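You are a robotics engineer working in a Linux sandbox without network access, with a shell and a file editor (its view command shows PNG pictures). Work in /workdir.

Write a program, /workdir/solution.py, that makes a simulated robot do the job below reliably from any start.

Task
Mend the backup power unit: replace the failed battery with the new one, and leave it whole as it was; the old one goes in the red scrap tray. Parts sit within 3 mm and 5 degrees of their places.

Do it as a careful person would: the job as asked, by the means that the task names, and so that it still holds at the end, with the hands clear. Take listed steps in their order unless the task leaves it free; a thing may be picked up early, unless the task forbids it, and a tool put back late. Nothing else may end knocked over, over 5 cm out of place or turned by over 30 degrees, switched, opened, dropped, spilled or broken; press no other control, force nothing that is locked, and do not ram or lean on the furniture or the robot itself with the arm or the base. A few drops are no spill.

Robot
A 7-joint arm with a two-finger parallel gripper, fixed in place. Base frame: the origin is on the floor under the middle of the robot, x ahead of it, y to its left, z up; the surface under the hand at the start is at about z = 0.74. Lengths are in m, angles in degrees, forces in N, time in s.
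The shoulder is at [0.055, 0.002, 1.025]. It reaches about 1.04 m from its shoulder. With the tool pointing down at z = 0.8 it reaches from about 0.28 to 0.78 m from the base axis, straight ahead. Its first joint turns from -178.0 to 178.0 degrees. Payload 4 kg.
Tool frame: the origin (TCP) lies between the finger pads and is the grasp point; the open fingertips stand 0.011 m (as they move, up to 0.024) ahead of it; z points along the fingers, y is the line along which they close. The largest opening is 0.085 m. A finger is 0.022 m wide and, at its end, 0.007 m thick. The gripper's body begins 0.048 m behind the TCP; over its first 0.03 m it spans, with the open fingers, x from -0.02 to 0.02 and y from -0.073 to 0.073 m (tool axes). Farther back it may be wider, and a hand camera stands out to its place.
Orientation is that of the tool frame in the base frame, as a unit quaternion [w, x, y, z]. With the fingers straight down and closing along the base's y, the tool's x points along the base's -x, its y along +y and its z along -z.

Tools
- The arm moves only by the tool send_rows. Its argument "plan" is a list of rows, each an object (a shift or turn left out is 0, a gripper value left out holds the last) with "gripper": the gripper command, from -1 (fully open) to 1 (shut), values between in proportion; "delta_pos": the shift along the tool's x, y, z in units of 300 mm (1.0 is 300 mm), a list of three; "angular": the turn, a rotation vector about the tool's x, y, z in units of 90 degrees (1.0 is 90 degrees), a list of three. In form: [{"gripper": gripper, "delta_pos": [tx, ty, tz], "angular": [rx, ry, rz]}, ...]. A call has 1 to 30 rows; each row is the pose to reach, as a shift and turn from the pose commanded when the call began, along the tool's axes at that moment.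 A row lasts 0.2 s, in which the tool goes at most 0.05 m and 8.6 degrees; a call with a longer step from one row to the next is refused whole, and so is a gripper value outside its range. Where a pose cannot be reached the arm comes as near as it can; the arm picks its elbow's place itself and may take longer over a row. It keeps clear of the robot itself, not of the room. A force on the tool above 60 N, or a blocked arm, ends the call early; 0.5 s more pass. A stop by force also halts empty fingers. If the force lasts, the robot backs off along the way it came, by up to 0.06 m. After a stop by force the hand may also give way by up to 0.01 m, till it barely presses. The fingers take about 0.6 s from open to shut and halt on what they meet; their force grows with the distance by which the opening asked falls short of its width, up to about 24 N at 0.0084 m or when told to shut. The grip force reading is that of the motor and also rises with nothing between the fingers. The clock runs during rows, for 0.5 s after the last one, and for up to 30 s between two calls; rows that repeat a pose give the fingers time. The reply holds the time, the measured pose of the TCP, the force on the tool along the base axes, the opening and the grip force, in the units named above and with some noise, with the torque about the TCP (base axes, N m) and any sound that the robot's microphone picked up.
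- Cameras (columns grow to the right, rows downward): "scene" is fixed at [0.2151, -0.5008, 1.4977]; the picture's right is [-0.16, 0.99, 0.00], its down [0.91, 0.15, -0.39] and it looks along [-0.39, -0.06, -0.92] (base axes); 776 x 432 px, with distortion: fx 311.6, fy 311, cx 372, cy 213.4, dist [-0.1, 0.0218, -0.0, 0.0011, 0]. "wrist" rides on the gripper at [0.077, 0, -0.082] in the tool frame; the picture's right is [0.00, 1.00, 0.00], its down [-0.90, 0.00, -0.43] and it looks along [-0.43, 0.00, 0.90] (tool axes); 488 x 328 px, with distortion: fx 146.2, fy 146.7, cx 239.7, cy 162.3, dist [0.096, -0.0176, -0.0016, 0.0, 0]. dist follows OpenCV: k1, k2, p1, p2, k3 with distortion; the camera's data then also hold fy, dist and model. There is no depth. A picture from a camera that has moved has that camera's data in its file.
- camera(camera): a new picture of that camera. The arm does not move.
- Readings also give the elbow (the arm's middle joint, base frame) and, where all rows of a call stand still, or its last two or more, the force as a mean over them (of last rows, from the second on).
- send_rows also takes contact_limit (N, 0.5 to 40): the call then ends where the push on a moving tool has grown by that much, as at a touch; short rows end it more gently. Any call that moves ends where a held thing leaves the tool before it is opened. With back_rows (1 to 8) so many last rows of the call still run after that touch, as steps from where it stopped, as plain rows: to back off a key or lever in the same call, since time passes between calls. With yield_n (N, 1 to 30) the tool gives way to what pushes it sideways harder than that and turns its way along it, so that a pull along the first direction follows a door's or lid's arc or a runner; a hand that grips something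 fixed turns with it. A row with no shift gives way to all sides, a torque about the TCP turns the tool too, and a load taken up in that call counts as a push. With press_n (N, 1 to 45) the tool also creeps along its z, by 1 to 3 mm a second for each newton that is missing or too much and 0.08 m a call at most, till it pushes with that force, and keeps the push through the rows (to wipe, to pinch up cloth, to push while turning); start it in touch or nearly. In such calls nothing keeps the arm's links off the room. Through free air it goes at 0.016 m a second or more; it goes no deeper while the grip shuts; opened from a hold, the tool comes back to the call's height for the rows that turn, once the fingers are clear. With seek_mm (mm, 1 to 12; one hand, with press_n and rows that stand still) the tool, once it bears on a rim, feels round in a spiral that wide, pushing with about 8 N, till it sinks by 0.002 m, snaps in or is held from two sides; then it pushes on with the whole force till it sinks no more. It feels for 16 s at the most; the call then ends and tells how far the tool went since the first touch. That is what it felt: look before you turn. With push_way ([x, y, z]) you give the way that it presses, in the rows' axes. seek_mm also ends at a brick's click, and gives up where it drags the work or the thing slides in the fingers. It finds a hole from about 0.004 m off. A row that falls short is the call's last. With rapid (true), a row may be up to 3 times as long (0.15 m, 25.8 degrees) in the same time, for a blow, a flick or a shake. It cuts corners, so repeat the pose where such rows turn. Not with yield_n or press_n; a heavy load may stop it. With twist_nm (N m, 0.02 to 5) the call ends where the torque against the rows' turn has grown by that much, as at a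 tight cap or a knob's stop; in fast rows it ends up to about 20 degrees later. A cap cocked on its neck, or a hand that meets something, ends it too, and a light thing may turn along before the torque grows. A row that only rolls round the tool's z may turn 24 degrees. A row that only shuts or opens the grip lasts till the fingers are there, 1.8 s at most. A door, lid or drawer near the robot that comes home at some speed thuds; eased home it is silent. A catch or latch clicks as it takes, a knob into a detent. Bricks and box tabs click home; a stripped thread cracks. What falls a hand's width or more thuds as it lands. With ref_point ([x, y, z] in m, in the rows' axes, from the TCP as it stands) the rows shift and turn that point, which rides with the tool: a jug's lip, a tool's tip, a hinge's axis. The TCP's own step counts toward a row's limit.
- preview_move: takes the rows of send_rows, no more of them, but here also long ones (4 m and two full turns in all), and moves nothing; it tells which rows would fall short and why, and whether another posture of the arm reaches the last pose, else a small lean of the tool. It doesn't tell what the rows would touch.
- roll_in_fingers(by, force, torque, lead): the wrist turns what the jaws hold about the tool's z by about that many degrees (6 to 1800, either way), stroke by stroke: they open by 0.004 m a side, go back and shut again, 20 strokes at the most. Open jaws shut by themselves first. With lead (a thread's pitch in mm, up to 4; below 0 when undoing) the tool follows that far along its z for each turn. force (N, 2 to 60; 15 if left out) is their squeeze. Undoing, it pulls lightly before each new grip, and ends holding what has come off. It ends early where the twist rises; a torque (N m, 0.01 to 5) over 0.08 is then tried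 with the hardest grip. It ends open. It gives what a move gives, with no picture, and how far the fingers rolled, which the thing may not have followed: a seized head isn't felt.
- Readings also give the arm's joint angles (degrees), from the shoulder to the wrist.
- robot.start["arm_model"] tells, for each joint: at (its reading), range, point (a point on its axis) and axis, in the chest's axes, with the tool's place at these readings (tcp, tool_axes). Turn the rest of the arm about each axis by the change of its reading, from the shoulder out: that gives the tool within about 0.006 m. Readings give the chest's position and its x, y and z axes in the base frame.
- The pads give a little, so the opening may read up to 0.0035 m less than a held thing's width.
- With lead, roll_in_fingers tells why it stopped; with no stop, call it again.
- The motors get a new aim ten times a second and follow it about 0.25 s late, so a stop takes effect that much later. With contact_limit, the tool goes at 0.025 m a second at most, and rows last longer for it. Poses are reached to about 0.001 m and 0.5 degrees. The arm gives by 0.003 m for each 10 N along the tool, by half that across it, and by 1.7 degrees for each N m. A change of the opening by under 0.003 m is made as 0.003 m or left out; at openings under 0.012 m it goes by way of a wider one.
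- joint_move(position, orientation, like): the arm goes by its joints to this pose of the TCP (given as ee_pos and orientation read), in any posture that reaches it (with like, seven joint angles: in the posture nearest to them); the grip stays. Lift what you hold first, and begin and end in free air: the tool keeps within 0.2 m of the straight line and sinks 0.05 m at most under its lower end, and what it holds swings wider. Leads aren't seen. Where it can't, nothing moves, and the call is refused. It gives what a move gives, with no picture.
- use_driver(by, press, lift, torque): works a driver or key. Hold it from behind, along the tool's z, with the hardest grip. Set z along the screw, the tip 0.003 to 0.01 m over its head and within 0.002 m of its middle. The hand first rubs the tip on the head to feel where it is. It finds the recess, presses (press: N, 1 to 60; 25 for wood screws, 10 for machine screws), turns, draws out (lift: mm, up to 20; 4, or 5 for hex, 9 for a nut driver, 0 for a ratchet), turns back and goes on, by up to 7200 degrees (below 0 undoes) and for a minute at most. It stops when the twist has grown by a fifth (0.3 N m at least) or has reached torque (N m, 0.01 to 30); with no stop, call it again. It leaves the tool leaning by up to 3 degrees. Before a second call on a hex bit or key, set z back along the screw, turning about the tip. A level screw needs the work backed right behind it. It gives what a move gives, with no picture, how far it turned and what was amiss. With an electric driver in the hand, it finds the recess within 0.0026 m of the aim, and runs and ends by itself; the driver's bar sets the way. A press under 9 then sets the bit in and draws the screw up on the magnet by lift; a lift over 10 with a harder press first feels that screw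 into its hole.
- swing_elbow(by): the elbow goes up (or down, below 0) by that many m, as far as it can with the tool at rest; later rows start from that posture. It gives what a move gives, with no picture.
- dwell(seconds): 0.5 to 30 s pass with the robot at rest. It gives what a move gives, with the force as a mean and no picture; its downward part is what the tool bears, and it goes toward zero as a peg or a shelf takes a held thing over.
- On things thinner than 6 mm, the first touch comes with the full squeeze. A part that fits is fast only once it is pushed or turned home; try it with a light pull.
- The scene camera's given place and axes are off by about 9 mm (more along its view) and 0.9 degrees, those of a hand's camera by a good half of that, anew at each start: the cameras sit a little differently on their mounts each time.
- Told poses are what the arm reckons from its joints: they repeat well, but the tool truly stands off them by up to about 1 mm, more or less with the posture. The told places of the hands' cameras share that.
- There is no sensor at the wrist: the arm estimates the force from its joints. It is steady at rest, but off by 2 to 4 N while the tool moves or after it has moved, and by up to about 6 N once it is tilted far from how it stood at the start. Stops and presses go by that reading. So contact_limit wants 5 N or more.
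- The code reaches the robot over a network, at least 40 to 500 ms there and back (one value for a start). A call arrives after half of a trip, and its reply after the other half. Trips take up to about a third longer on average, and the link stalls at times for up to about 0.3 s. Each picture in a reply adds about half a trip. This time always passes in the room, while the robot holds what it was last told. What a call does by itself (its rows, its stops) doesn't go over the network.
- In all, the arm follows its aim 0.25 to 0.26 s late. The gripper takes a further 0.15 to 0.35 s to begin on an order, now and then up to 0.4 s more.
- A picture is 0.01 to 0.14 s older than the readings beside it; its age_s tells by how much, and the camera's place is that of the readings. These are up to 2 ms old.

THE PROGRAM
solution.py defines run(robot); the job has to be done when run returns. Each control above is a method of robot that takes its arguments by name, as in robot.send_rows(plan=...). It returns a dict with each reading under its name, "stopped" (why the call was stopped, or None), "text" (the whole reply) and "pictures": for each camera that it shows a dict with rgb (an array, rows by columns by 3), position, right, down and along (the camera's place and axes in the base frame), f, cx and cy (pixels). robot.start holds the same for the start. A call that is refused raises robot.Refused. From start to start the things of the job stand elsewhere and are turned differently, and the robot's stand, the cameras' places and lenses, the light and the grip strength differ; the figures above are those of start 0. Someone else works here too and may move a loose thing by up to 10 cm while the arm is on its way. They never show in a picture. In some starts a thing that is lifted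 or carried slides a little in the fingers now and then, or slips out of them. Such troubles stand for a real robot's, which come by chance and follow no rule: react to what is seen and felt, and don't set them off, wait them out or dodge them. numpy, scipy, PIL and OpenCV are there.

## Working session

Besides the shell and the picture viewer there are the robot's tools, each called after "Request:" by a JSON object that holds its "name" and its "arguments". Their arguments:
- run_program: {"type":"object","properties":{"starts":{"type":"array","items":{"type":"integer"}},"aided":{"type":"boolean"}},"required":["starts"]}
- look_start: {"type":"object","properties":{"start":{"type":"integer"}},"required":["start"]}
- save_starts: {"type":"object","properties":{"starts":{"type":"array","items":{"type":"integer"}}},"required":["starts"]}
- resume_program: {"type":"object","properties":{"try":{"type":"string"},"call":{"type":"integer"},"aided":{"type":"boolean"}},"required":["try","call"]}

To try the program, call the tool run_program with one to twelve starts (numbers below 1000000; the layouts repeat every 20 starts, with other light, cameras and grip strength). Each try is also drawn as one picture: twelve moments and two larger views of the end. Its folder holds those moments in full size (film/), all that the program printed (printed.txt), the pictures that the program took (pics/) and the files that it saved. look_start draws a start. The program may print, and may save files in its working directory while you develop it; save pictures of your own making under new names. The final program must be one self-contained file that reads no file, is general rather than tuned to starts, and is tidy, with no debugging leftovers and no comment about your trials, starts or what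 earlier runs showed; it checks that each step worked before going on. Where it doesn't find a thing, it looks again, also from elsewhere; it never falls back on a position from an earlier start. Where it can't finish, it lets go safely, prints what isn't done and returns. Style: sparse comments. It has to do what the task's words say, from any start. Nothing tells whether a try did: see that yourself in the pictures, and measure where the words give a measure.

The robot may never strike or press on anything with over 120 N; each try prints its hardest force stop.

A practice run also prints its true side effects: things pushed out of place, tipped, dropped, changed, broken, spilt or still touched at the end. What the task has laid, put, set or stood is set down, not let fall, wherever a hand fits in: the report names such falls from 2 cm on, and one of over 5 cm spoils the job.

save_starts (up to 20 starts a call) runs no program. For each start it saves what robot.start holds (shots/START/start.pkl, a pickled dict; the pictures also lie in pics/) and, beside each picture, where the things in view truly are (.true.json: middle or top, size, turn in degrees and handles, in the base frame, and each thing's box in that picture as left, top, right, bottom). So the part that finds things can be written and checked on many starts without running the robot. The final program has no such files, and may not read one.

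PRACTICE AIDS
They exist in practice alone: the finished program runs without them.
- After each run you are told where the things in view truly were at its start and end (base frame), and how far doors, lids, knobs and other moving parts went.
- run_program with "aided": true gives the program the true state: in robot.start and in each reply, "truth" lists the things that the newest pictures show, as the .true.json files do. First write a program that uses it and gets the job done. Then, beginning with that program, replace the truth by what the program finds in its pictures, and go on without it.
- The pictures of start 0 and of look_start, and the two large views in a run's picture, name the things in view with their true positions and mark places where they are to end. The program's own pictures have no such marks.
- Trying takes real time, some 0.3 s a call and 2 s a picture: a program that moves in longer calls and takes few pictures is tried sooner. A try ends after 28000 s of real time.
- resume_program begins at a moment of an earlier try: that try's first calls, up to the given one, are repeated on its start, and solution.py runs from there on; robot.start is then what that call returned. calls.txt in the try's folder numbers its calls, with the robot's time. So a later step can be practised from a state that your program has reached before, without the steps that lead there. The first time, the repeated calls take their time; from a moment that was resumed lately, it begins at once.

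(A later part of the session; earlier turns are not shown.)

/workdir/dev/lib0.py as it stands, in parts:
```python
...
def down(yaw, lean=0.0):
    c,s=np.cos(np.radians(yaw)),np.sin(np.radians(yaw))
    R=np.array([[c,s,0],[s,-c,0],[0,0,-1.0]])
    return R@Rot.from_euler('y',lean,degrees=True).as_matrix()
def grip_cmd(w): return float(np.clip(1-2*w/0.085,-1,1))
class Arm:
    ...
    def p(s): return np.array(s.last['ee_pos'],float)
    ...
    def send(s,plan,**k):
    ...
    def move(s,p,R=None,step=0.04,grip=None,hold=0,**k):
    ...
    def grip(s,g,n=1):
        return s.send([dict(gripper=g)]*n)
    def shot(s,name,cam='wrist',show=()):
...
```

Request:
{"name": "resume_program", "arguments": {"try": "004_start1", "call": 73, "aided": true}}

```text
start 1: the program ran to its end; ended at 147 s after 63 calls; force stops 0; side effects: none; picture: runs/005_start1/film.png
truly, at the start (base frame, m): new battery middle [0.056, -0.552, 0.772], turned 106.0 degrees; battery cover middle [0.249, -0.535, 0.83], turned -180.0 degrees; red scrap tray top [0.502, -0.535, 0.75], turned 0.0 degrees; backup power unit middle [0.288, -0.535, 0.784], turned -180.0 degrees; green job board middle [0.27, -0.495, 0.743], turned -180.0 degrees
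truly, at the end (base frame, m): new battery middle [0.249, -0.535, 0.778], turned -180.0 degrees; battery link plug middle [0.205, -0.412, 0.757], turned -169.0 degrees; battery cover middle [0.444, -0.404, 0.76], turned -180.0 degrees; failed battery middle [0.503, -0.536, 0.776], turned -180.0 degrees; backup power unit middle [0.288, -0.535, 0.784], turned -180.0 degrees; green job board middle [0.27, -0.495, 0.743], turned -180.0 degrees; red scrap tray middle [0.502, -0.535, 0.758], turned -180.0 degrees; backup power leaflet middle [0.367, -0.825, 0.873], turned 165.0 degrees
2.8, 0.9]  gap 0.034 0.0 J7 -22.0  
c11 []
   t 129.1 [0.449, -0.4053, 0.8692] e [ 0.  -0.3 -0.8] [0.2 0.2 0.1] F [0.8, -2.9, 0.0]  gap 0.0401 0.1 J7 -119.8  
   t 130.6 [0.449, -0.4045, 0.7807] e [ 0.   0.5 -0.3] [0.3 0.1 0.3] F [0.2, -0.1, 0.7]  gap 0.0401 0.1 J7 -117.9  
   t 131.8 [0.4489, -0.4043, 0.7807] e [-0.1  0.7 -0.3] [0.3 0.1 0.3] F [0.1, -1.4, 0.7] [0.09, -0.76, 0.74] gap 0.016 42.8 J7 -117.9  
c12 [('battery cover', [0.449, -0.404, 0.76], -180.0, 0)]
   t 133.2 [0.4491, -0.4051, 0.8696] e [ 0.1 -0.1 -0.4] [0.3 0.2 0.3] F [0.0, -2.8, -1.1]  gap 0.0163 0.2 J7 -119.8  
   t 133.9 [0.4411, -0.4102, 0.8697] e [0. 0. 0.] [0. 0. 0.] F [-0.6, -0.7, -0.3]  gap 0.0 33.8 J7 -118.7 stopped in row 1: the held thing left the tool; the commande 
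c13 [('battery cover', [0.444, -0.404, 0.76], -180.0, 0)]
  in t 136.2 [0.2487, -0.5349, 0.8598] e [-0.3  0.1 -0.2] [ 0.  -0.1 -0.1] F [-0.3, -0.2, 0.0] [-1.06, -1.28, 0.15] gap 0.0 34.3 J7 -95.1  
  in t 137.4 [0.2487, -0.5347, 0.8568] e [-0.3  0.3 -0.2] [-0.  -0.1 -0.1] F [-0.3, 1.1, 1.2] [-0.33, 1.03, 0.99] gap 0.0 34.9 J7 -95.0  
  in t 138.6 [0.2486, -0.5348, 0.8539] e [-0.4  0.2 -0.1] [-0.  -0.1 -0.1] F [-0.5, -0.8, 1.2] [-0.54, -0.67, 1.07] gap 0.0 34.5 J7 -94.9  
  in t 139.8 [0.2488, -0.5347, 0.8512] e [-0.2  0.3  0.2] [-0.  -0.1 -0.1] F [-0.2, -1.6, 1.0] [-0.14, -1.56, 1.0] gap 0.0 34.2 J7 -94.9  
  in t 140.9 [0.2487, -0.5349, 0.8482] e [-0.3  0.1  0.2] [-0.  -0.1 -0.1] F [0.4, -1.9, -1.0] [0.33, -1.93, -1.09] gap 0.0 34.2 J7 -94.8  
  in t 142.1 [0.2489, -0.535, 0.8451] e [-0.1  0.   0.1] [-0.  -0.1 -0.1] F [2.2, -2.2, -0.9] [2.16, -2.07, -0.92] gap 0.0 33.7 J7 -94.7  
  in t 143.3 [0.2493, -0.5342, 0.8419] e [ 0.3  0.8 -0.1] [-0.  -0.1 -0.1] F [1.1, -1.7, 0.4] [1.27, -1.86, 0.24] gap 0.0 33.9 J7 -94.6  
c14 [('battery cover', [0.444, -0.404, 0.76], -180.0, 0)]
   t 144.2 [0.2484, -0.5351, 0.8503] e [-0.6 -0.1  0.3] [-0.  -0.1 -0.1] F [0.8, -2.0, 0.2]  gap 0.0 34.8 J7 -94.8  
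   t 145.6 [0.2484, -0.5352, 0.8504] e [-0.6 -0.2  0.4] [-0.  -0.1 -0.1] F [0.8, -2.0, 0.1] [0.8, -1.98, 0.14] gap 0.0401 0.1 J7 -94.8  
   t 146.6 [0.2486, -0.5345, 0.9202] e [-0.4  0.5  0.2] [-0.1  0.   0. ] F [2.4, -1.6, -1.8]  gap 0.0401 0.1 J7 -97.2  
c15 [('new battery', [0.249, -0.535, 0.778], -180.0, 0), ('battery link plug', [0.205, -0.412, 0.757], -169.0, 0), ('battery cover', [0.444, -0.404, 0.76], -180.0, 0), ('failed battery', [0.503, -0.536, 0.776], -180.0, 0), ('backup power unit', [0.288, -0.535, 0.784], -180.0, 0)]
```

```bash
cd /workdir/runs/005_start1; sed -n 1,48p printed.txt | cut -c1-190
```

```text
   t 81.3 [0.2494, -0.4545, 0.8799] e [ 0.4  0.5 -0.1] [ 0.2  0.2 -0.1] F [0.3, -1.8, -2.1]  gap 0.0851 0.1 J7 -23.3  
   t 83.1 [0.0569, -0.5525, 0.8802] e [ 0.9 -0.5  0.2] [ 0.5 -0.1  0.3] F [-0.3, 0.5, -0.8]  gap 0.0652 0.0 J7 14.1  
c0 []
   t 85.0 [0.0567, -0.5517, 0.7974] e [ 0.7  0.3 -0.6] [0.4 0.1 0.3] F [1.2, -1.3, -0.1]  gap 0.0652 0.0 J7 12.8  
c1 [('new battery', [0.056, -0.552, 0.772], 106.0, 0)]
   t 86.8 [0.0562, -0.5518, 0.7978] e [ 0.2  0.2 -0.2] [0.3 0.  0.3] F [1.6, -2.5, -0.4] [1.36, -1.44, -0.01] gap 0.0428 43.0 J7 12.9  
c2 [('new battery', [0.056, -0.552, 0.772], 106.0, 0)]
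   t 88.1 [0.0567, -0.5522, 0.8894] e [ 0.7 -0.2 -0.6] [0.5 0.1 0.2] F [1.3, -0.6, -6.4]  gap 0.0428 42.5 J7 13.8  
c3 [('new battery', [0.056, -0.553, 0.864], 106.0, 0)]
   t 90.9 [0.2486, -0.5357, 0.8888] e [ 0.6 -0.7 -1.2] [0.2 0.2 0.1] F [-1.1, 0.1, -6.3]  gap 0.0428 42.9 J7 58.2  
c4 [('new battery', [0.249, -0.535, 0.863], -180.0, 1)]
   t 92.5 [0.2483, -0.5351, 0.8236] e [ 0.3 -0.1 -1.4] [ 0.3  0.1 -0. ] F [0.2, -2.1, -5.1]  gap 0.0428 42.9 J7 56.8  
c5 [('new battery', [0.249, -0.535, 0.791], -180.0, 0)]
  in t 93.9 [0.2486, -0.5347, 0.817] e [ 0.6  0.3 -1. ] [ 0.2  0.1 -0. ] F [-0.7, -2.2, -5.3] [-0.44, -2.21, -5.47] gap 0.0428 43.4 J7 56.6  
  in t 95.1 [0.2487, -0.5348, 0.813] e [ 0.7  0.2 -1. ] [ 0.2  0.1 -0. ] F [0.9, -2.2, -4.7] [0.78, -2.18, -4.92] gap 0.0428 43.0 J7 56.6  
  in t 96.3 [0.2485, -0.5349, 0.8106] e [0.5 0.1 0.6] [ 0.1  0.1 -0. ] F [0.4, -1.7, -1.5] [0.21, -1.39, -2.11] gap 0.0428 42.8 J7 56.5  
  in t 97.5 [0.2485, -0.5361, 0.8105] e [ 0.5 -1.1  4.5] [ 0.   0.  -0.1] F [0.0, -0.5, 2.3] [0.05, -0.47, 2.79] gap 0.0428 42.6 J7 56.5  
  in t 98.7 [0.2486, -0.5361, 0.8104] e [ 0.6 -1.1  7.4] [ 0.   0.  -0.1] F [-0.6, 0.9, 8.3] [-0.65, 1.01, 8.32] gap 0.0428 42.3 J7 56.5  
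  in t 99.8 [0.2486, -0.5362, 0.8104] e [ 0.6 -1.2 10.4] [ 0.   0.  -0.1] F [0.0, 2.0, 13.0] [-0.06, 1.99, 12.89] gap 0.0428 42.3 J7 56.5  
  in t 101.0 [0.2486, -0.5362, 0.8104] e [ 0.6 -1.2 13.4] [ 0.   0.  -0.1] F [-0.8, 3.5, 17.9] [-0.72, 3.58, 17.78] gap 0.0428 42.5 J7 56.5  
c6 [('new battery', [0.249, -0.536, 0.778], -180.0, 0)]
   t 103.0 [0.2482, -0.5354, 0.8109] e [ 0.2 -0.4 13.9] [ 0.   0.  -0.1] F [2.0, -0.5, -0.9] [2.22, -0.43, -1.59] gap 0.0543 0.0 J7 56.6  
   t 104.0 [0.2483, -0.5351, 0.8695] e [ 0.3 -0.1 -0.5] [ 0.1  0.1 -0.1] F [0.1, -1.5, -1.6]  gap 0.0543 0.0 J7 58.2  
c7 [('new battery', [0.249, -0.535, 0.778], -180.0, 0)]
   t 107.3 [0.2791, -0.4038, 0.8699] e [ 0.6  0.2 -0.1] [0.4 0.2 0.2] F [0.3, -1.6, 0.0]  gap 0.0405 0.0 J7 -28.0  
   t 108.9 [0.2784, -0.4034, 0.78] e [-0.1  0.6  0. ] [0.6 0.4 0.3] F [-0.7, -0.1, 1.0]  gap 0.0405 0.0 J7 -27.3  
   t 110.3 [0.2785, -0.4036, 0.7802] e [0.  0.4 0.2] [0.5 0.3 0.2] F [-0.5, -0.6, 1.3] [-0.54, -0.58, 1.26] gap 0.0 29.4 J7 -27.3  
c8 [('battery link plug', [0.205, -0.412, 0.757], -169.0, 0)]
   t 111.6 [0.2788, -0.404, 0.8701] e [0.3 0.  0.1] [0.4 0.2 0.3] F [-0.4, -3.1, -1.4]  gap 0.0 30.1 J7 -28.2  
   t 113.2 [0.28, -0.5355, 0.8688] e [ 0.  -0.5 -1.2] [0.6 0.4 0.2] F [0.1, -0.3, 0.2]  gap 0.0 30.0 J7 -21.3  
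c9 []
  in t 114.5 [0.2799, -0.5348, 0.844] e [-0.1  0.2 -1. ] [0.5 0.3 0.3] F [1.6, -2.1, -0.2] [1.04, -1.81, -0.85] gap 0.0 29.6 J7 -21.3  
  in t 115.7 [0.28, -0.5355, 0.838] e [ 0.  -0.5 -1. ] [0.5 0.3 0.3] F [0.8, 0.6, 1.6] [0.84, 0.43, 1.52] gap 0.0 29.2 J7 -21.2  
  in t 116.8 [0.2804, -0.5344, 0.8357] e [ 0.4  0.6 -0.3] [0.5 0.3 0.3] F [-0.3, -2.1, 1.0] [-0.12, -1.73, 1.08] gap 0.0 29.4 J7 -21.3  
  in t 118.0 [0.2804, -0.5349, 0.8322] e [ 0.4  0.1 -0.8] [0.5 0.3 0.3] F [-0.1, -1.7, 2.5] [-0.1, -1.66, 2.41] gap 0.0 29.9 J7 -21.2  
  in t 119.2 [0.2805, -0.5346, 0.8292] e [ 0.5  0.4 -0.8] [0.5 0.3 0.3] F [-0.3, -2.1, 2.4] [-0.28, -2.1, 2.37] gap 0.0 29.0 J7 -21.2  
  in t 120.4 [0.2807, -0.5351, 0.8288] e [ 0.7 -0.1  1.8] [0.3 0.3 0.3] F [-0.7, -0.5, 5.6] [-0.71, -0.5, 5.6] gap 0.0 33.1 J7 -21.2  
  in t 121.6 [0.2807, -0.5351, 0.8288] e [ 0.7 -0.1  4.8] [0.3 0.3 0.3] F [-1.4, 1.1, 9.3] [-1.43, 1.21, 9.35] gap 0.0 32.6 J7 -21.2  
  in t 122.8 [0.2807, -0.5351, 0.8287] e [ 0.7 -0.1  7.7] [0.2 0.3 0.2] F [-2.1, 2.9, 14.0] [-2.19, 2.94, 13.94] gap 0.0 33.1 J7 -21.2  
c10 []
   t 123.7 [0.2806, -0.5355, 0.8288] e [ 0.6 -0.5 -0.2] [0.3 0.3 0.3] F [-0.8, -1.3, 4.4]  gap 0.0 29.2 J7 -21.2  
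   t 124.9 [0.2803, -0.5347, 0.8279] e [ 0.3  0.3 -1.1] [0.3 0.3 0.3] F [-0.5, -0.7, 2.0] [-0.82, -1.03, 2.92] gap 0.034 0.1 J7 -21.2  
   t 125.9 [0.2802, -0.535, 0.8688] e [ 0.2  0.  -1.2] [0.3 0.3 0.2] F [0.6, -2.8, 0.9]  gap 0.034 0.0 J7 -22.0  
c11 []
   t 129.1 [0.449, -0.4053, 0.8692] e [ 0.  -0.3 -0.8] [0.2 0.2 0.1] F [0.8, -2.9, 0.0]  gap 0.0401 0.1 J7 -119.8  
   t 130.6 [0.449, -0.4045, 0.7807] e [ 0.   0.5 -0.3] [0.3 0.1 0.3] F [0.2, -0.1, 0.7]  gap 0.0401 0.1 J7 -117.9  
   t 131.8 [0.4489, -0.4043, 0.7807] e [-0.1  0.7 -0.3] [0.3 0.1 0.3] F [0.1, -1.4, 0.7] [0.09, -0.76, 0.74] gap 0.016 42.8 J7 -117.9  
c12 [('battery cover', [0.449, -0.404, 0.76], -180.0, 0)]
```

```bash
cd /workdir; cat > dev/v0.py <<'E'
import numpy as np, cv2, pickle
from scipy.spatial.transform import Rotation as Rot
from scipy.ndimage import map_coordinates
from scipy.optimize import least_squares
np.set_printoptions(precision=4,suppress=True,linewidth=200)
t=np.radians(25.5)
MR=np.array([[0,1,0],[-np.cos(t),0,-np.sin(t)],[-np.sin(t),0,np.cos(t)]]).T
MP=np.array([0.077,0,-0.082])
class View:
    def __init__(s,pic):
        s.pic=pic; s.rgb=pic['rgb'].astype(np.float32)
        R=np.array([pic['right'],pic['down'],pic['along']]).T
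        U,_,V=np.linalg.svd(R); s.R0=U@V; s.p0=np.array(pic['position'])
        s.Rt=s.R0@MR.T; s.pt=s.p0-s.Rt@MP
        s.set(np.zeros(6))
    def set(s,c):
        s.p=s.p0+s.Rt@c[:3]; s.R=s.Rt@Rot.from_rotvec(c[3:]).as_matrix()@MR
    def proj(s,X):
        q=(X-s.p)@s.R; x=q[...,0]/q[...,2]; y=q[...,1]/q[...,2]
        k1,k2,p1,p2,k3=s.pic['dist']; r2=x*x+y*y; f=1+r2*(k1+r2*(k2+r2*k3))
        return np.stack([s.pic['f']*(x*f+2*p1*x*y+p2*(r2+2*x*x))+s.pic['cx'],s.pic['fy']*(y*f+p1*(r2+2*y*y)+2*p2*x*y)+s.pic['cy']],-1)
    def rect(s,c,z,hw,hh,res):
        xs=np.arange(-hw,hw,res); ys=np.arange(hh,-hh,-res)
        X,Y=np.meshgrid(xs+c[0],ys+c[1]); uv=s.proj(np.stack([X,Y,np.full_like(X,z)],-1)).astype(np.float32)
        return cv2.remap(s.pic['rgb'],uv[...,0],uv[...,1],cv2.INTER_CUBIC)
def load(f): 
    r=pickle.load(open(f,'rb')); v=View(r['pictures']['wrist']); v.truth=r.get('truth'); return v
E
cat > dev/t1.py <<'E'
from v0 import *
for f in ['002_start1/a1','004_start1/b0','004_start1/b1','004_start1/b9','004_start1/b10','004_start1/b13','004_start1/b15','004_start1/b16','005_start1/c1','005_start1/c2','005_start1/c3','005_start1/c4','005_start1/c5']:
    v=load(f'../runs/{f}.pkl'); print(f,v.pt,v.Rt[:,2],v.pic['age_s'])
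ims=[]
for f,z in [('002_start1/a1',0.824),('004_start1/b9',0.822),('004_start1/b15',0.822),('002_start1/a12',0.822)]:
    v=load(f'../runs/{f}.pkl'); im=v.rect([0.249+0.04,-0.535],z,0.13,0.075,0.0003)
    ims.append(im)
cv2.imwrite('/tmp/a.png',np.vstack([np.hstack(ims[:2]),np.hstack(ims[2:])])[...,::-1])
E
cd dev; python3 t1.py
```

```text
002_start1/a1 [ 0.2783 -0.5341  0.8992] [ 0.0004  0.0028 -1.    ] 0.062
004_start1/b0 [ 0.2795 -0.5351  0.8699] [-0.0028 -0.0055 -1.    ] 0.065
004_start1/b1 [ 0.2797 -0.5353  0.8297] [-0.0013  0.0037 -1.    ] 0.074
004_start1/b9 [ 0.3086 -0.5342  0.8602] [ 0.0025  0.0033 -1.    ] 0.069
004_start1/b10 [ 0.2474 -0.5349  0.8012] [ 0.002   0.0035 -1.    ] 0.073
004_start1/b13 [ 0.3087 -0.5348  0.8606] [ 0.0034 -0.0038 -1.    ] 0.077
004_start1/b15 [ 0.2485 -0.5052  0.8446] [ 0.0048 -0.0049 -1.    ] 0.074
004_start1/b16 [ 0.2485 -0.4549  0.8455] [ 0.0047 -0.0068 -1.    ] 0.081
005_start1/c1 [ 0.0562 -0.5517  0.7975] [-0.0016  0.0052 -1.    ] 0.078
005_start1/c2 [ 0.0557 -0.5518  0.7978] [-0.0015  0.004  -1.    ] 0.076
005_start1/c3 [ 0.056  -0.5524  0.8894] [-0.0014  0.0063 -1.    ] 0.064
005_start1/c4 [ 0.2476 -0.536   0.8889] [-0.0002  0.004  -1.    ] 0.086
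005_start1/c5 [ 0.2477 -0.5353  0.8239] [-0.0006  0.0033 -1.    ] 0.077
```

View /tmp/a.png

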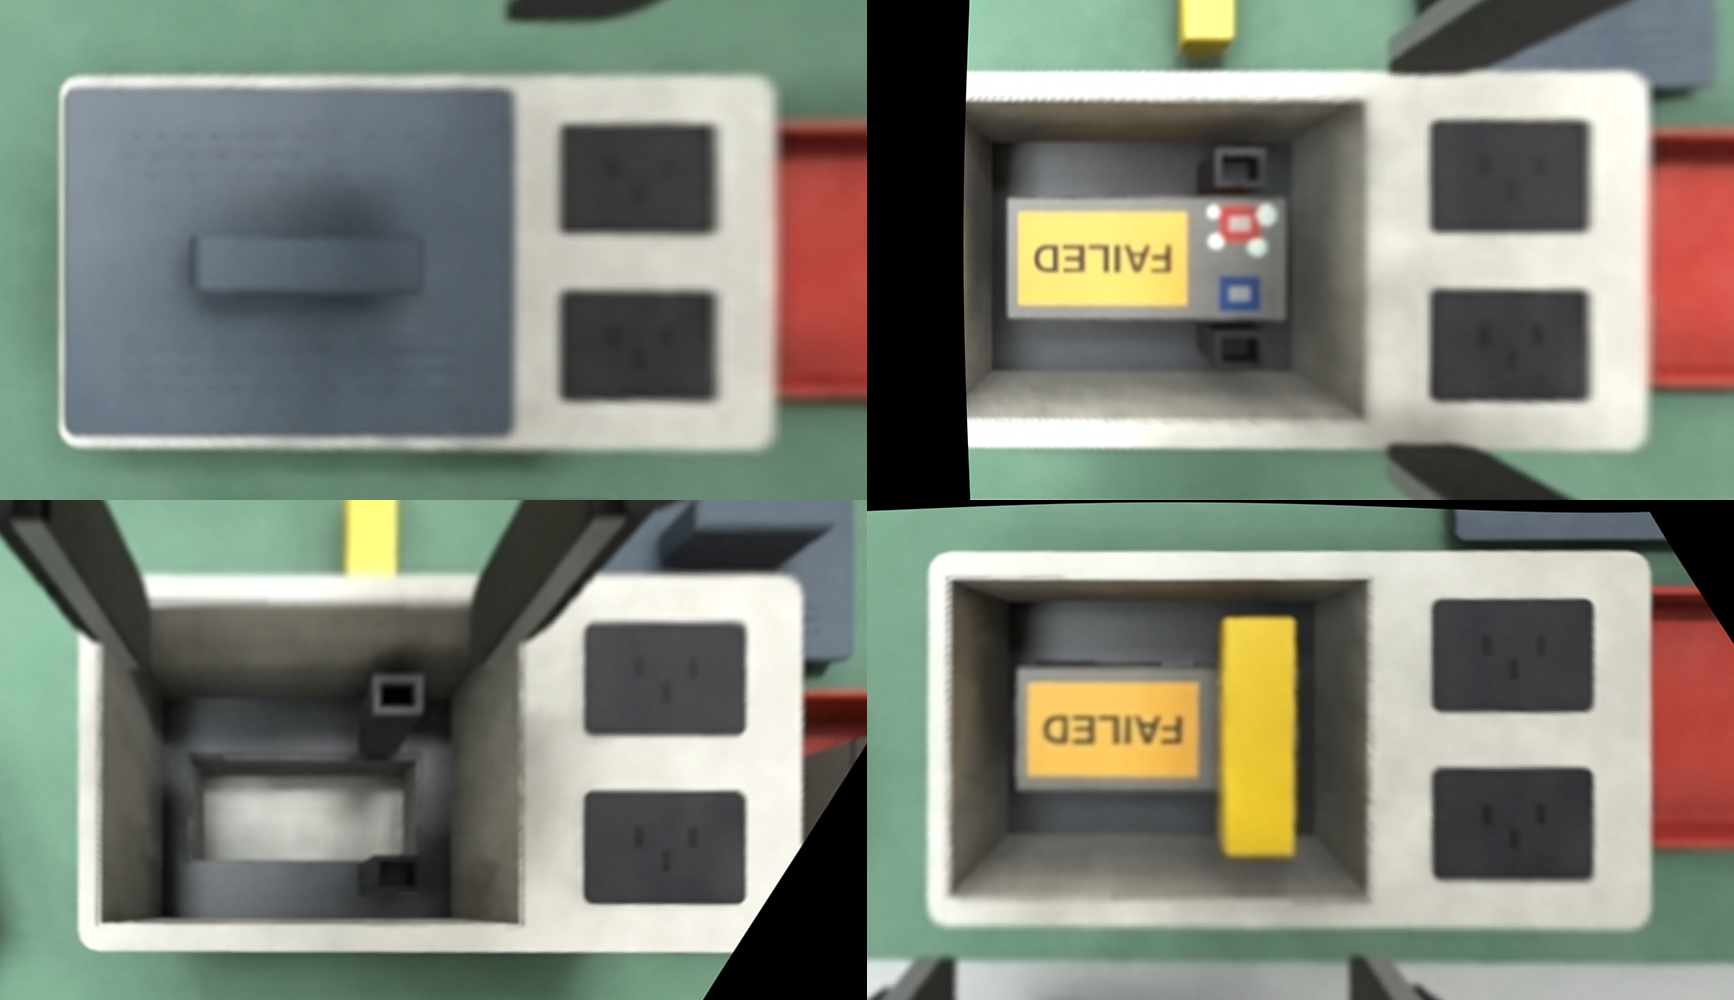

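```bash
cd /workdir/dev; cat > t2.py <<'E'
from v0 import *
from scipy.ndimage import gaussian_filter1d
def rect(cx,cy,hx,hy,z,sign,m=0.006,n=12,sides=(0,1,2,3)):
    P=[];N=[]
    for k in sides:
        nx,ny=[(1,0),(0,1),(-1,0),(0,-1)][k]
        L=hy if nx else hx
        s=np.linspace(-1,1,n)*(L-m)
        P.append(np.stack([cx+nx*hx-ny*s,cy+ny*hy+nx*s,z+0*s],1)); N.append(np.tile([nx*sign,ny*sign,0],(n,1)))
    return np.vstack(P),np.vstack(N).astype(float)
def measure(v,P,N,ch,r):
    T=np.cross(N,[0,0,1]); a=v.proj(P); t=v.proj(P+1e-4*T)-a; t/=np.linalg.norm(t,axis=1,keepdims=True)
    n=np.stack([t[:,1],-t[:,0]],1); n*=np.sign(np.sum(n*(v.proj(P+1e-4*N)-a),1))[:,None]
    o=np.arange(-r-2,r+2.01,0.25)
    img=v.rgb@np.array(ch,np.float32)
    g=a[:,None,None]+o[None,:,None,None]*n[:,None,None]+np.array([-1,0,1])[None,None,:,None]*t[:,None,None]
    pr=map_coordinates(img,[g[...,1],g[...,0]],order=3,mode='nearest').mean(2)
    d=-gaussian_filter1d(pr,2.5,axis=1,order=1,mode='nearest')*4
    k=np.argmax(d[:,8:-8],1)+8; i=np.arange(len(k))
    y0,y1,y2=d[i,k-1],d[i,k],d[i,k+1]
    off=o[k]+0.25*0.5*(y0-y2)/np.minimum(y0-2*y1+y2,-1e-6)
    ok=(y1>6)&(y1>=y0)&(y1>=y2)&(a[:,0]>5)&(a[:,0]<482)&(a[:,1]>5)&(a[:,1]<322)&(pr.min(1)>-1e9)
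    lum=map_coordinates(v.rgb.max(2),[g[:,:,1,1],g[:,:,1,0]],order=1,mode='nearest')
    ok&=~((a[:,1]>175)&((np.abs(a[:,0]-237)>v.free)|(a[:,1]>270)))
    return a+off[:,None]*n,n,ok
G=dict(ox=0.0395,bx=0.0,bl=0.063,bw=0.048,sx=0.1055,sl=0.0235,sw=0.0165,sy=0.025,sz=0.8235,cx=0.0,cz=0.826,
       lx=-0.0135,ll=0.031,lw=0.0175,lz=0.804,px=0.031,pz=0.819,tx=-0.001)
L=(0.33,0.34,0.33)
def model(g,kind):
    E=[]
    E.append(rect(g['ox'],0,0.1075,0.056,0.822,1,m=0.01)+((0.5,0,0.5),1))
    for s in (-1,1): E.append(rect(g['sx'],s*g['sy'],g['sl'],g['sw'],g['sz'],-1,n=6)+(L,1))
    if 'c' in kind: E.append(rect(0,0,0.067,0.052,g['cz'],-1)+(L,1))
    else: E.append(rect(g['bx'],0,g['bl'],g['bw'],0.822,-1)+(L,1))
    if 'b' in kind: E.append(rect(g['lx'],0,g['ll'],g['lw'],g['lz'],1,m=0.003,n=8,sides=(1,2,3) if 'p' in kind else (0,1,2,3))+((1,0,-1),0))
    if 'p' in kind: E.append(rect(g['px'],0,0.011,0.037,g['pz'],1,m=0.003,n=6,sides=(0,1,3))+((1,0,-1),0))
    return E
S=[('002_start1/a0','c',50),('002_start1/a1','c',50),('002_start1/a2','c',0),('002_start1/a9','bp',50),('002_start1/a10','bp',50),('002_start1/a11','bp',50),('002_start1/a12','bp',50),('004_start1/b0','bp',0),('004_start1/b9','b',50),('004_start1/b13','',50),('004_start1/b14','',50),('004_start1/b15','',50),('004_start1/b16','',50),('004_start1/b10','b',0)]
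V=[]
for f,k,fr in S:
    v=load(f'../runs/{f}.pkl'); v.kind=k; v.free=fr; V.append(v)
keys=[k for k in G if k not in ('cx','tx')]
x=np.r_[0.0,0,0,np.zeros(6),0,[G[k] for k in keys]]
def world(x,P): return Rot.from_euler('z',x[2]).apply(P)+[0.249+x[0],-0.535+x[1],0]
for it,r in enumerate((6,5,3,2,1.5,1.5)):
    g=dict(G,**dict(zip(keys,x[10:]))); M=[]
    for v in V:
        v.set(x[3:9]); M.append([measure(v,world(x,P),N,ch,r) for P,N,ch,b in model(g,v.kind)])
    x0=x.copy()
    def res(x):
        g=dict(G,**dict(zip(keys,x[10:]))); out=[]
        for v,m in zip(V,M):
            v.set(x[3:9])
            for (P,N,ch,b),(q,n,ok) in zip(model(g,v.kind),m):
                out.append((np.sum((v.proj(world(x,P))-q)*n,1)+b*x[9])[ok])
        res.parts=out
        return np.r_[np.concatenate(out),(x[10:]-x0[10:])*(1e5 if it<2 else 10)]
    s=least_squares(res,x,loss='cauchy',f_scale=r/5,x_scale=np.r_[[1e-3]*9,0.1,[1e-3]*len(keys)]); x=s.x
    print(r,len(s.fun),np.median(np.abs(s.fun)),x[:10]*1000)
print({k:round(float(a),4) for k,a in zip(keys,x[10:])})
res(x); i=0
for v,(f,_,_) in zip(V,S):
    n=len(model(G,v.kind)); print(f,[(len(p),round(float(np.median(np.abs(p))),2)) if len(p) else 0 for p in res.parts[i:i+n]]); i+=n
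np.save('cal1.npy',x[:10])
E
python3 t2.py
```

```text
6 1492 0.3122143563879751 [  0.0432  -0.3267  -2.4541  -3.9003   2.582    0.4609  -0.8312   1.0392   0.4564 278.9029]
5 1660 0.2710074800694719 [ -0.0404  -0.3322  -0.2323  -4.2813   2.7568   0.5243   0.2338   2.4611  -1.0837 484.4808]
3 1652 0.20075561096644573 [  0.0568  -0.3474  -0.0192  -4.2268   2.6534   0.6335  -0.3299   2.381   -1.2391 407.8022]
2 1642 0.18738479468607733 [  0.0511  -0.3557   0.5851  -4.1919   2.6109   0.6403  -0.3983   2.3083  -1.8566 402.9842]
1.5 1635 0.17974658415056116 [  0.0489  -0.3631   1.088   -4.1615   2.6039   0.6488  -0.324    2.2306  -2.3117 405.4645]
1.5 1618 0.17972571557176142 [  0.0476  -0.3674   1.1545  -4.1549   2.6099   0.6584  -0.2759   2.2098  -2.3391 403.2218]
{'ox': 0.0387, 'bx': 0.0001, 'bl': 0.063, 'bw': 0.0479, 'sx': 0.1053, 'sl': 0.0242, 'sw': 0.0171, 'sy': 0.025, 'sz': 0.8225, 'cz': 0.8253, 'lx': -0.0086, 'll': 0.0362, 'lw': 0.0162, 'lz': 0.8039, 'px': 0.0313, 'pz': 0.8177}
002_start1/a0 [(48, 0.29), (24, 0.21), (24, 0.2), (48, 0.06)]
002_start1/a1 [(48, 0.3), (24, 0.28), (24, 0.23), (48, 0.16)]
002_start1/a2 [(13, 0.22), 0, 0, (24, 0.26)]
002_start1/a9 [(48, 0.17), (24, 0.14), (24, 0.14), (48, 0.13), (22, 0.22), (18, 0.18)]
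002_start1/a10 [(26, 0.09), (24, 0.08), (24, 0.11), (32, 0.48), (22, 0.09), (18, 0.17)]
002_start1/a11 [(24, 0.46), 0, (24, 0.25), (33, 0.36), (22, 0.08), (18, 0.12)]
002_start1/a12 [(42, 0.39), (24, 0.09), (24, 0.11), (45, 0.4), (22, 0.08), (18, 0.31)]
004_start1/b0 [(24, 0.2), (24, 0.11), 0, (23, 0.52), (14, 0.07), (9, 0.07)]
004_start1/b9 [(27, 0.21), (24, 0.05), (24, 0.08), (33, 0.23), (22, 0.36)]
004_start1/b13 [(26, 0.24), (24, 0.25), (24, 0.23), (32, 0.21)]
004_start1/b14 [(20, 0.5), (24, 0.11), (24, 0.09), (38, 0.38)]
004_start1/b15 [(28, 0.17), (24, 0.17), (8, 0.06), (35, 0.47)]
004_start1/b16 [(21, 0.14), (8, 0.29), (24, 0.49), (29, 0.35)]
004_start1/b10 [(14, 0.08), 0, 0, (12, 0.3), (12, 0.11)]
```

```bash
cd /workdir/dev; sed -e 's/img=v.rgb@np.array/img=(255*(v.rgb\/255)**2.2).astype(np.float32)@np.array/' -e 's/y1>6/y1>4/' t2.py > t3.py; cat >> t3.py <<'E'
# per-view pose freedom
g=dict(G,**dict(zip(keys,x[10:])))
for v,m,(f,_,_) in zip(V,M,S):
    def r2(d):
        v.set(x[3:9]+np.r_[d[:3]*0,d[3:]]); return np.concatenate([(np.sum((v.proj(world(x,P)+d[:3])-q)*n,1)+b*x[9])[ok] for (P,N,ch,b),(q,n,ok) in zip(model(g,v.kind),m)]+[d[3:]*300])
    s=least_squares(r2,np.zeros(6),loss='cauchy',f_scale=0.3,x_scale=1e-3); print(f,s.x*1000,np.median(np.abs(s.fun)))
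E
python3 t3.py
```

```text
6 1484 0.2750155867771659 [ -0.1931  -0.3474  -3.0516  -3.7028   2.4077   0.6778  -1.4558  -0.1503   0.521  163.7041]
5 1663 0.26881379182392373 [ -0.1187  -0.3435  -0.7683  -4.1005   2.6363   0.6432  -0.3424   1.8294  -0.8478 158.7912]
3 1651 0.204247706869971 [  0.1455  -0.363   -0.1084  -4.1211   2.6281   0.7958  -0.2641   1.9587  -1.3801 121.9299]
2 1638 0.1963499691294584 [  0.1363  -0.3684   0.1988  -4.1157   2.6443   0.7642  -0.1526   2.0431  -1.603  134.2255]
1.5 1628 0.1892801660285201 [  0.135   -0.3745   0.9348  -4.112    2.6378   0.754   -0.0494   2.13    -2.2699 139.1411]
1.5 1633 0.18867829141841935 [  0.1329  -0.3757   1.1034  -4.1146   2.6351   0.7541  -0.0282   2.1618  -2.425  136.7135]
{'ox': 0.0386, 'bx': 0.0, 'bl': 0.0633, 'bw': 0.0479, 'sx': 0.1053, 'sl': 0.0244, 'sw': 0.0172, 'sy': 0.0251, 'sz': 0.8224, 'cz': 0.8249, 'lx': -0.0106, 'll': 0.0342, 'lw': 0.016, 'lz': 0.8037, 'px': 0.0312, 'pz': 0.8163}
002_start1/a0 [(48, 0.29), (24, 0.2), (24, 0.24), (48, 0.14)]
002_start1/a1 [(48, 0.27), (24, 0.23), (24, 0.24), (48, 0.17)]
002_start1/a2 [(15, 0.26), 0, 0, (24, 0.26)]
002_start1/a9 [(48, 0.16), (24, 0.22), (24, 0.13), (48, 0.18), (22, 0.18), (18, 0.16)]
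002_start1/a10 [(26, 0.11), (24, 0.07), (24, 0.14), (32, 0.54), (22, 0.06), (18, 0.14)]
002_start1/a11 [(25, 0.47), 0, (24, 0.24), (34, 0.36), (22, 0.12), (18, 0.4)]
002_start1/a12 [(42, 0.39), (24, 0.09), (24, 0.11), (47, 0.35), (22, 0.07), (18, 0.32)]
004_start1/b0 [(24, 0.17), (24, 0.12), 0, (23, 0.5), (14, 0.14), (9, 1.25)]
004_start1/b9 [(27, 0.23), (24, 0.08), (24, 0.07), (33, 0.17), (25, 0.37)]
004_start1/b13 [(26, 0.17), (24, 0.24), (24, 0.22), (32, 0.24)]
004_start1/b14 [(20, 0.47), (24, 0.11), (24, 0.09), (39, 0.42)]
004_start1/b15 [(28, 0.2), (24, 0.13), (8, 0.05), (36, 0.66)]
004_start1/b16 [(23, 0.1), (8, 0.13), (24, 0.52), (30, 0.81)]
004_start1/b10 [(15, 0.21), 0, 0, (12, 0.17), (12, 0.12)]
002_start1/a0 [ 0.2283  0.0482 -0.6759 -0.03   -0.9886 -0.1144] 0.11403613435386983
002_start1/a1 [-0.0169 -0.3651  0.2769  0.1395  0.3962 -0.0409] 0.060354148685212106
002_start1/a2 [-0.2531  0.0655 -0.3124 -0.0178  0.0303  0.2032] 0.07184291106164767
002_start1/a9 [-0.0308 -0.2306 -0.3252  0.0207 -0.1229 -0.4012] 0.09453978314851524
002_start1/a10 [-0.2326  0.0738 -0.1694  0.0542  1.7713 -0.2731] 0.10239453551183822
002_start1/a11 [-0.4424  1.4271 -0.7952  5.067  10.6444 -0.0628] 0.11931375335817596
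002_start1/a12 [-1.0378 -0.0646 -0.4573  6.3812 -0.3837  0.2986] 0.13857305389817118
004_start1/b0 [ 0.0229 -0.1231 -0.1714 -0.7383  0.1075  1.0614] 0.20043852765830295
004_start1/b9 [-0.2328  0.1705  0.1147  0.2995  0.2924 -0.5447] 0.12221653271556535
004_start1/b13 [ 0.1738  0.0045 -0.0334  0.0033  0.3717 -2.1884] 0.12923268317974418
004_start1/b14 [-0.3268  0.2643 -0.1274 -0.0768  0.928  -1.2045] 0.10592556649660942
004_start1/b15 [ 0.096   0.1271 -0.0536  0.2871 -0.0914 -0.0007] 0.15283332384690046
004_start1/b16 [ 0.2225  0.0317  0.4033 -0.099  -0.6897  0.722 ] 0.10512727422885165
004_start1/b10 [-0.0596 -0.0484 -0.0416  0.2063  0.5493 -0.257 ] 0.14888453842672808
```

```bash
cd /workdir; cat dev/lib0.py > solution.py; cat >> solution.py <<'E'
def run(robot):
    a=Arm(robot)
    T={t['name']:t for t in robot.start['truth']}
    c=np.array(T['battery cover']['centre']); yaw=T['battery cover']['yaw']+180
    u=np.array([np.cos(np.radians(yaw)),np.sin(np.radians(yaw)),0]); v=np.array([-u[1],u[0],0])
    P=lambda a_,b_,z: np.array([c[0],c[1],z])+a_*u+b_*v
    R=down(yaw+180); R2=down(yaw-90)
    rep=a.rep; quiet=lambda:None
    def trial(name,u0,z0,R,offs,lift):
        for du,dv in offs:
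            a.rep=quiet
            a.move(P(u0,0,z0+lift),R,step=0.005); h=a.last.get('heard')
            a.move(P(u0+du/1000,dv/1000,z0+lift),R,hold=1)
            a.move(P(u0+du/1000,dv/1000,z0+lift-0.004),R,hold=1)
            print(name,'off',du,dv,'pull heard',h,'actual',np.round([(a.p-P(u0,0,0))@u*1000,(a.p-P(u0,0,0))@v*1000],1))
            a.rep=rep
            a.tag='press8';a.send([{}]*5,press_n=8)
            a.tag='press22';a.send([{}]*5,press_n=22)
            print('   z-z0',round((a.p[2]-z0)*1000,1)); a.shot('x',show=[name,'unit'])
    a.move(P(0.0,0,0.87),R,grip=grip_cmd(0.04))
    a.move(P(0.0,0,0.852),R,hold=1)
    a.grip(1)
    trial('cover',0,0.852,R,[(0,0),(1.5,0),(0,1.5),(-2.5,0),(0,-2.5),(4,0)],0.013)
    a.move(P(0.0,0,0.87),R)
    a.move(P(0.2,0.135,0.87),R)
    a.move(P(0.2,0.135,0.782),R)
    a.grip(grip_cmd(0.04))
    a.move(P(0.2,0.13,0.87),R)
    a.move(P(0.031,0,0.87),R2,grip=grip_cmd(0.034))
    a.move(P(0.031,0,0.831),R2,step=0.01,hold=1)
    a.grip(1)
    trial('plug',0.031,0.831,R2,[(0,0),(1.5,0),(0,1.5),(-2.5,0),(0,-2.5),(0,4)],0.016)
    print(a.last['text'])
E
```

```text
(no output)
```

Request:
{"name": "run_program", "arguments": {"starts": [6], "aided": true}}

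```text
start 6: the program ran to its end; ended at 121 s after 83 calls; force stops 1, the hardest at 77 N; side effects: ups case was pushed out of place; picture: runs/006_start6/film.png
truly, at the start (base frame, m): new battery middle [0.025, -0.527, 0.772], turned -45.0 degrees; battery cover middle [0.199, -0.485, 0.83], turned -180.0 degrees; red scrap tray top [0.452, -0.485, 0.75], turned 0.0 degrees; backup power unit middle [0.238, -0.485, 0.784], turned -180.0 degrees; green job board middle [0.22, -0.445, 0.743], turned -180.0 degrees; red scrap tray middle [0.452, -0.485, 0.758], turned -180.0 degrees
truly, at the end (base frame, m): new battery middle [0.025, -0.527, 0.772], turned -45.0 degrees; battery cover middle [0.397, -0.353, 0.83], turned 178.0 degrees; red scrap tray top [0.6, -0.474, 0.75], turned -18.0 degrees; green job board middle [0.22, -0.445, 0.743], turned -180.0 degrees; backup power unit middle [0.435, -0.355, 0.784], turned 178.0 degrees; backup power leaflet middle [0.28, -0.781, 0.873], turned 171.0 degrees; red scrap tray middle [0.6, -0.474, 0.758], turned 162.0 degrees
-28.9  
   z-z0 -31.6
x [('backup power unit', [0.435, -0.355, 0.784], 178.0, 0)]
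plug off 1.5 0 pull heard None actual [1.6 0.4]
  press8 t 80.7 [0.2318, -0.4845, 0.8258] e [0. 0. 0.] [0. 0. 0.] F [-0.2, 1.8, -1.0] [-0.63, 1.6, -0.26] gap 0.0 31.3 J7 -28.4  
  press22 t 82.6 [0.2316, -0.4846, 0.7961] e [0. 0. 0.] [0. 0. 0.] F [-0.4, 0.9, 0.1] [0.11, 0.65, -0.58] gap 0.0 31.6 J7 -28.7  
   z-z0 -34.9
x [('backup power unit', [0.435, -0.355, 0.784], 178.0, 0)]
plug off 0 1.5 pull heard None actual [-0.2  1.3]
  press8 t 90.2 [0.2293, -0.4834, 0.8266] e [0. 0. 0.] [0. 0. 0.] F [0.4, 1.2, -0.1] [-0.1, 0.71, 0.0] gap 0.0 31.5 J7 -27.2  
  press22 t 92.0 [0.2303, -0.4834, 0.7969] e [0. 0. 0.] [0. 0. 0.] F [-0.3, 1.0, 1.0] [-0.08, 1.19, 0.21] gap 0.0 31.0 J7 -27.5  
   z-z0 -34.1
x [('backup power unit', [0.435, -0.355, 0.784], 178.0, 0)]
plug off -2.5 0 pull heard None actual [-2.6 -0.1]
  press8 t 99.6 [0.2277, -0.4848, 0.8252] e [0. 0. 0.] [0. 0. 0.] F [0.3, 0.5, -0.9] [0.84, 1.48, -0.55] gap 0.0 31.4 J7 -25.8  
  press22 t 101.4 [0.2267, -0.4851, 0.795] e [0. 0. 0.] [0. 0. 0.] F [1.5, 0.4, 1.3] [0.86, 0.79, 0.33] gap 0.0 31.2 J7 -26.0  
   z-z0 -36.0
x [('backup power unit', [0.435, -0.355, 0.784], 178.0, 0)]
plug off 0 -2.5 pull heard None actual [ 0.4 -1.9]
  press8 t 109.0 [0.2308, -0.4869, 0.8266] e [0. 0. 0.] [0. 0. 0.] F [-1.8, 2.7, 0.5] [-0.15, 1.51, 0.16] gap 0.0 31.3 J7 -26.1  
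  press22 t 110.8 [0.231, -0.4872, 0.7966] e [0. 0. 0.] [0. 0. 0.] F [1.0, 1.6, 0.0] [-0.16, 1.31, -0.34] gap 0.0 31.3 J7 -26.3  
   z-z0 -34.4
x [('backup power unit', [0.435, -0.355, 0.784], 178.0, 0)]
plug off 0 4 pull heard None actual [-1.   3.7]
  press8 t 118.5 [0.2294, -0.4809, 0.8306] e [0. 0. 0.] [0. 0. 0.] F [-0.5, -0.2, -0.8] [0.63, 0.47, 0.33] gap 0.0 31.7 J7 -25.2  
  press22 t 120.2 [0.2296, -0.4813, 0.8003] e [0. 0. 0.] [0. 0. 0.] F [-0.1, 1.4, 0.9] [-0.16, 1.03, 0.16] gap 0.0 30.7 J7 -25.3  
   z-z0 -30.7
x [('backup power unit', [0.435, -0.355, 0.784], 178.0, 0)]
clock: 120.2
ee_pos: [0.2296, -0.4813, 0.8003]
orientation: [0.001, -0.706, 0.708, 0.0]
contact_force: [-0.1, 1.4, 0.9]
mean force: [-0.16, 1.03, 0.16]
torque: [-0.25, 0.09, 0.04]
finger_gap: 0.0
grasp_force: 30.7
joint angles: [-75.5, 43.6, -7.7, 91.6, 7.3, 45.2, -25.3]
elbow: [0.1271, -0.2809, 1.3301]
joints allow a turn about the tool's z of: [200.0, -240.0]
chest position: [0.0, -0.0001, 1.0247]
chest axes: [[1.0, 0.0, 0.0], [0.0, 1.0, 0.0], [0.0, 0.0, 1.0]]
stops so far: 1, the hardest at 77 N
```

```bash
cd /workdir; sed -e 's/t [0-9.]* \[/[/; s/ e \[.*\] F/ F/' runs/006_start6/printed.txt | cut -c1-170 | head -75
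```

```text
   [0.199, -0.4857, 0.8696] F [0.2, 2.0, -0.4]  gap 0.04 0.0 J7 -102.8  
   [0.199, -0.4853, 0.8524] F [0.2, 1.1, 1.1]  gap 0.04 0.1 J7 -102.6  
   [0.199, -0.485, 0.8522] F [0.3, 1.1, 1.4] [0.21, 1.04, 1.25] gap 0.016 39.9 J7 -102.6  
cover off 0 0 pull heard pop actual [0.2 0.2]
  press8 [0.199, -0.4851, 0.8532] F [0.9, 3.7, 7.6] [0.43, 2.92, 4.03] gap 0.016 40.0 J7 -102.4  
  press22 [0.1987, -0.485, 0.8521] F [-1.0, 8.0, 21.7] [-0.72, 7.29, 18.79] gap 0.016 39.8 J7 -102.4  snap
   z-z0 0.1
x [('battery cover', [0.199, -0.485, 0.83], -180.0, 0), ('backup power unit', [0.238, -0.485, 0.784], -180.0, 0)]
cover off 1.5 0 pull heard None actual [-0.3  0. ]
  press8 [0.1987, -0.4851, 0.8521] F [-2.9, 5.2, 6.4] [-2.97, 5.46, 6.75] gap 0.016 39.6 J7 -102.1  
  press22 [0.1987, -0.4851, 0.8521] F [-4.3, 9.6, 20.8] [-4.2, 9.33, 19.5] gap 0.016 39.6 J7 -102.1  
   z-z0 0.1
x [('battery cover', [0.199, -0.485, 0.83], -180.0, 0), ('backup power unit', [0.238, -0.485, 0.784], -180.0, 0)]
cover off 0 1.5 pull heard None actual [-0.2 -0.1]
  press8 [0.1988, -0.4851, 0.8521] F [-3.4, 1.6, 7.1] [-3.1, 1.5, 6.65] gap 0.016 40.1 J7 -101.9  
  press22 [0.1988, -0.4851, 0.8521] F [-4.4, 5.9, 21.3] [-4.33, 5.31, 19.38] gap 0.016 39.9 J7 -101.8  
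   z-z0 0.1
x [('battery cover', [0.199, -0.485, 0.83], -180.0, 0), ('backup power unit', [0.238, -0.485, 0.784], -180.0, 0)]
cover off -2.5 0 pull heard None actual [-0.2 -0.1]
  press8 [0.1988, -0.4851, 0.8521] F [0.5, 1.8, 7.5] [0.51, 1.83, 7.49] gap 0.016 39.9 J7 -101.6  
  press22 [0.1988, -0.4851, 0.8521] F [-0.8, 6.2, 21.8] [-0.54, 5.52, 19.44] gap 0.016 39.6 J7 -101.5  
   z-z0 0.1
x [('battery cover', [0.199, -0.485, 0.83], -180.0, 0), ('backup power unit', [0.238, -0.485, 0.784], -180.0, 0)]
cover off 0 -2.5 pull heard None actual [-0.2 -0.2]
  press8 [0.1988, -0.4852, 0.8521] F [0.8, 5.9, 7.3] [0.7, 5.93, 7.22] gap 0.016 40.4 J7 -101.3  
  press22 [0.1988, -0.4852, 0.8521] F [-1.3, 9.3, 22.9] [-0.9, 8.37, 19.73] gap 0.016 39.8 J7 -101.2  
   z-z0 0.1
x [('battery cover', [0.199, -0.485, 0.83], -180.0, 0), ('backup power unit', [0.238, -0.485, 0.784], -180.0, 0)]
cover off 4 0 pull heard None actual [-0.1 -0.4]
  press8 [0.1989, -0.4854, 0.8521] F [-6.2, 4.7, 6.5] [-6.25, 5.02, 7.09] gap 0.016 39.6 J7 -101.2  
  press22 [0.1989, -0.4854, 0.8521] F [-7.4, 9.0, 21.0] [-7.31, 8.76, 19.54] gap 0.016 39.7 J7 -101.1  
   z-z0 0.1
x [('battery cover', [0.199, -0.485, 0.83], -180.0, 0), ('backup power unit', [0.238, -0.485, 0.784], -180.0, 0)]
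   [0.199, -0.4854, 0.8521] F [-3.6, -1.1, -9.7]  gap 0.016 40.0 J7 -101.0  
   [0.3965, -0.3535, 0.8523] F [-7.4, -3.8, -7.4]  gap 0.016 39.6 J7 -130.1  
   [0.3981, -0.3537, 0.849] F [-1.9, 3.9, 1.9]  gap 0.016 40.1 J7 -128.9 stopped in row 3: the force on the tool passed its limit at  
   [0.3981, -0.3537, 0.849] F [0.3, 1.5, -1.1] [0.09, 1.94, -0.65] gap 0.04 0.1 J7 -128.9  
   [0.3992, -0.3555, 0.8686] F [0.2, 0.5, 0.1]  gap 0.04 0.2 J7 -128.0  
   [0.2313, -0.4867, 0.87] F [0.3, 1.7, 1.2]  gap 0.0339 0.0 J7 -28.0  
   [0.2318, -0.4859, 0.8308] F [1.3, 1.6, 1.1]  gap 0.0339 0.0 J7 -28.8  
   [0.2318, -0.486, 0.8311] F [1.4, 1.6, 0.9] [1.39, 1.59, 0.96] gap 0.0 31.2 J7 -28.8  
plug off 0 0 pull heard None actual [ 1.6 -1.1]
  press8 [0.2314, -0.4865, 0.8283] F [0.9, 2.1, 0.8] [0.62, 1.88, 0.75] gap 0.0 31.5 J7 -28.6  
  press22 [0.2313, -0.4869, 0.7994] F [0.3, 1.7, 0.7] [0.94, 1.1, 0.17] gap 0.0 31.4 J7 -28.9  
   z-z0 -31.6
x [('backup power unit', [0.435, -0.355, 0.784], 178.0, 0)]
plug off 1.5 0 pull heard None actual [1.6 0.4]
  press8 [0.2318, -0.4845, 0.8258] F [-0.2, 1.8, -1.0] [-0.63, 1.6, -0.26] gap 0.0 31.3 J7 -28.4  
  press22 [0.2316, -0.4846, 0.7961] F [-0.4, 0.9, 0.1] [0.11, 0.65, -0.58] gap 0.0 31.6 J7 -28.7  
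   z-z0 -34.9
x [('backup power unit', [0.435, -0.355, 0.784], 178.0, 0)]
plug off 0 1.5 pull heard None actual [-0.2  1.3]
  press8 [0.2293, -0.4834, 0.8266] F [0.4, 1.2, -0.1] [-0.1, 0.71, 0.0] gap 0.0 31.5 J7 -27.2  
  press22 [0.2303, -0.4834, 0.7969] F [-0.3, 1.0, 1.0] [-0.08, 1.19, 0.21] gap 0.0 31.0 J7 -27.5  
   z-z0 -34.1
x [('backup power unit', [0.435, -0.355, 0.784], 178.0, 0)]
plug off -2.5 0 pull heard None actual [-2.6 -0.1]
  press8 [0.2277, -0.4848, 0.8252] F [0.3, 0.5, -0.9] [0.84, 1.48, -0.55] gap 0.0 31.4 J7 -25.8  
  press22 [0.2267, -0.4851, 0.795] F [1.5, 0.4, 1.3] [0.86, 0.79, 0.33] gap 0.0 31.2 J7 -26.0  
   z-z0 -36.0
x [('backup power unit', [0.435, -0.355, 0.784], 178.0, 0)]
plug off 0 -2.5 pull heard None actual [ 0.4 -1.9]
  press8 [0.2308, -0.4869, 0.8266] F [-1.8, 2.7, 0.5] [-0.15, 1.51, 0.16] gap 0.0 31.3 J7 -26.1  
  press22 [0.231, -0.4872, 0.7966] F [1.0, 1.6, 0.0] [-0.16, 1.31, -0.34] gap 0.0 31.3 J7 -26.3  
   z-z0 -34.4
x [('backup power unit', [0.435, -0.355, 0.784], 178.0, 0)]
plug off 0 4 pull heard None actual [-1.   3.7]
  press8 [0.2294, -0.4809, 0.8306] F [-0.5, -0.2, -0.8] [0.63, 0.47, 0.33] gap 0.0 31.7 J7 -25.2  
  press22 [0.2296, -0.4813, 0.8003] F [-0.1, 1.4, 0.9] [-0.16, 1.03, 0.16] gap 0.0 30.7 J7 -25.3  
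   z-z0 -30.7
x [('backup power unit', [0.435, -0.355, 0.784], 178.0, 0)]
clock: 120.2
ee_pos: [0.2296, -0.4813, 0.8003]
orientation: [0.001, -0.706, 0.708, 0.0]
contact_force: [-0.1, 1.4, 0.9]
```

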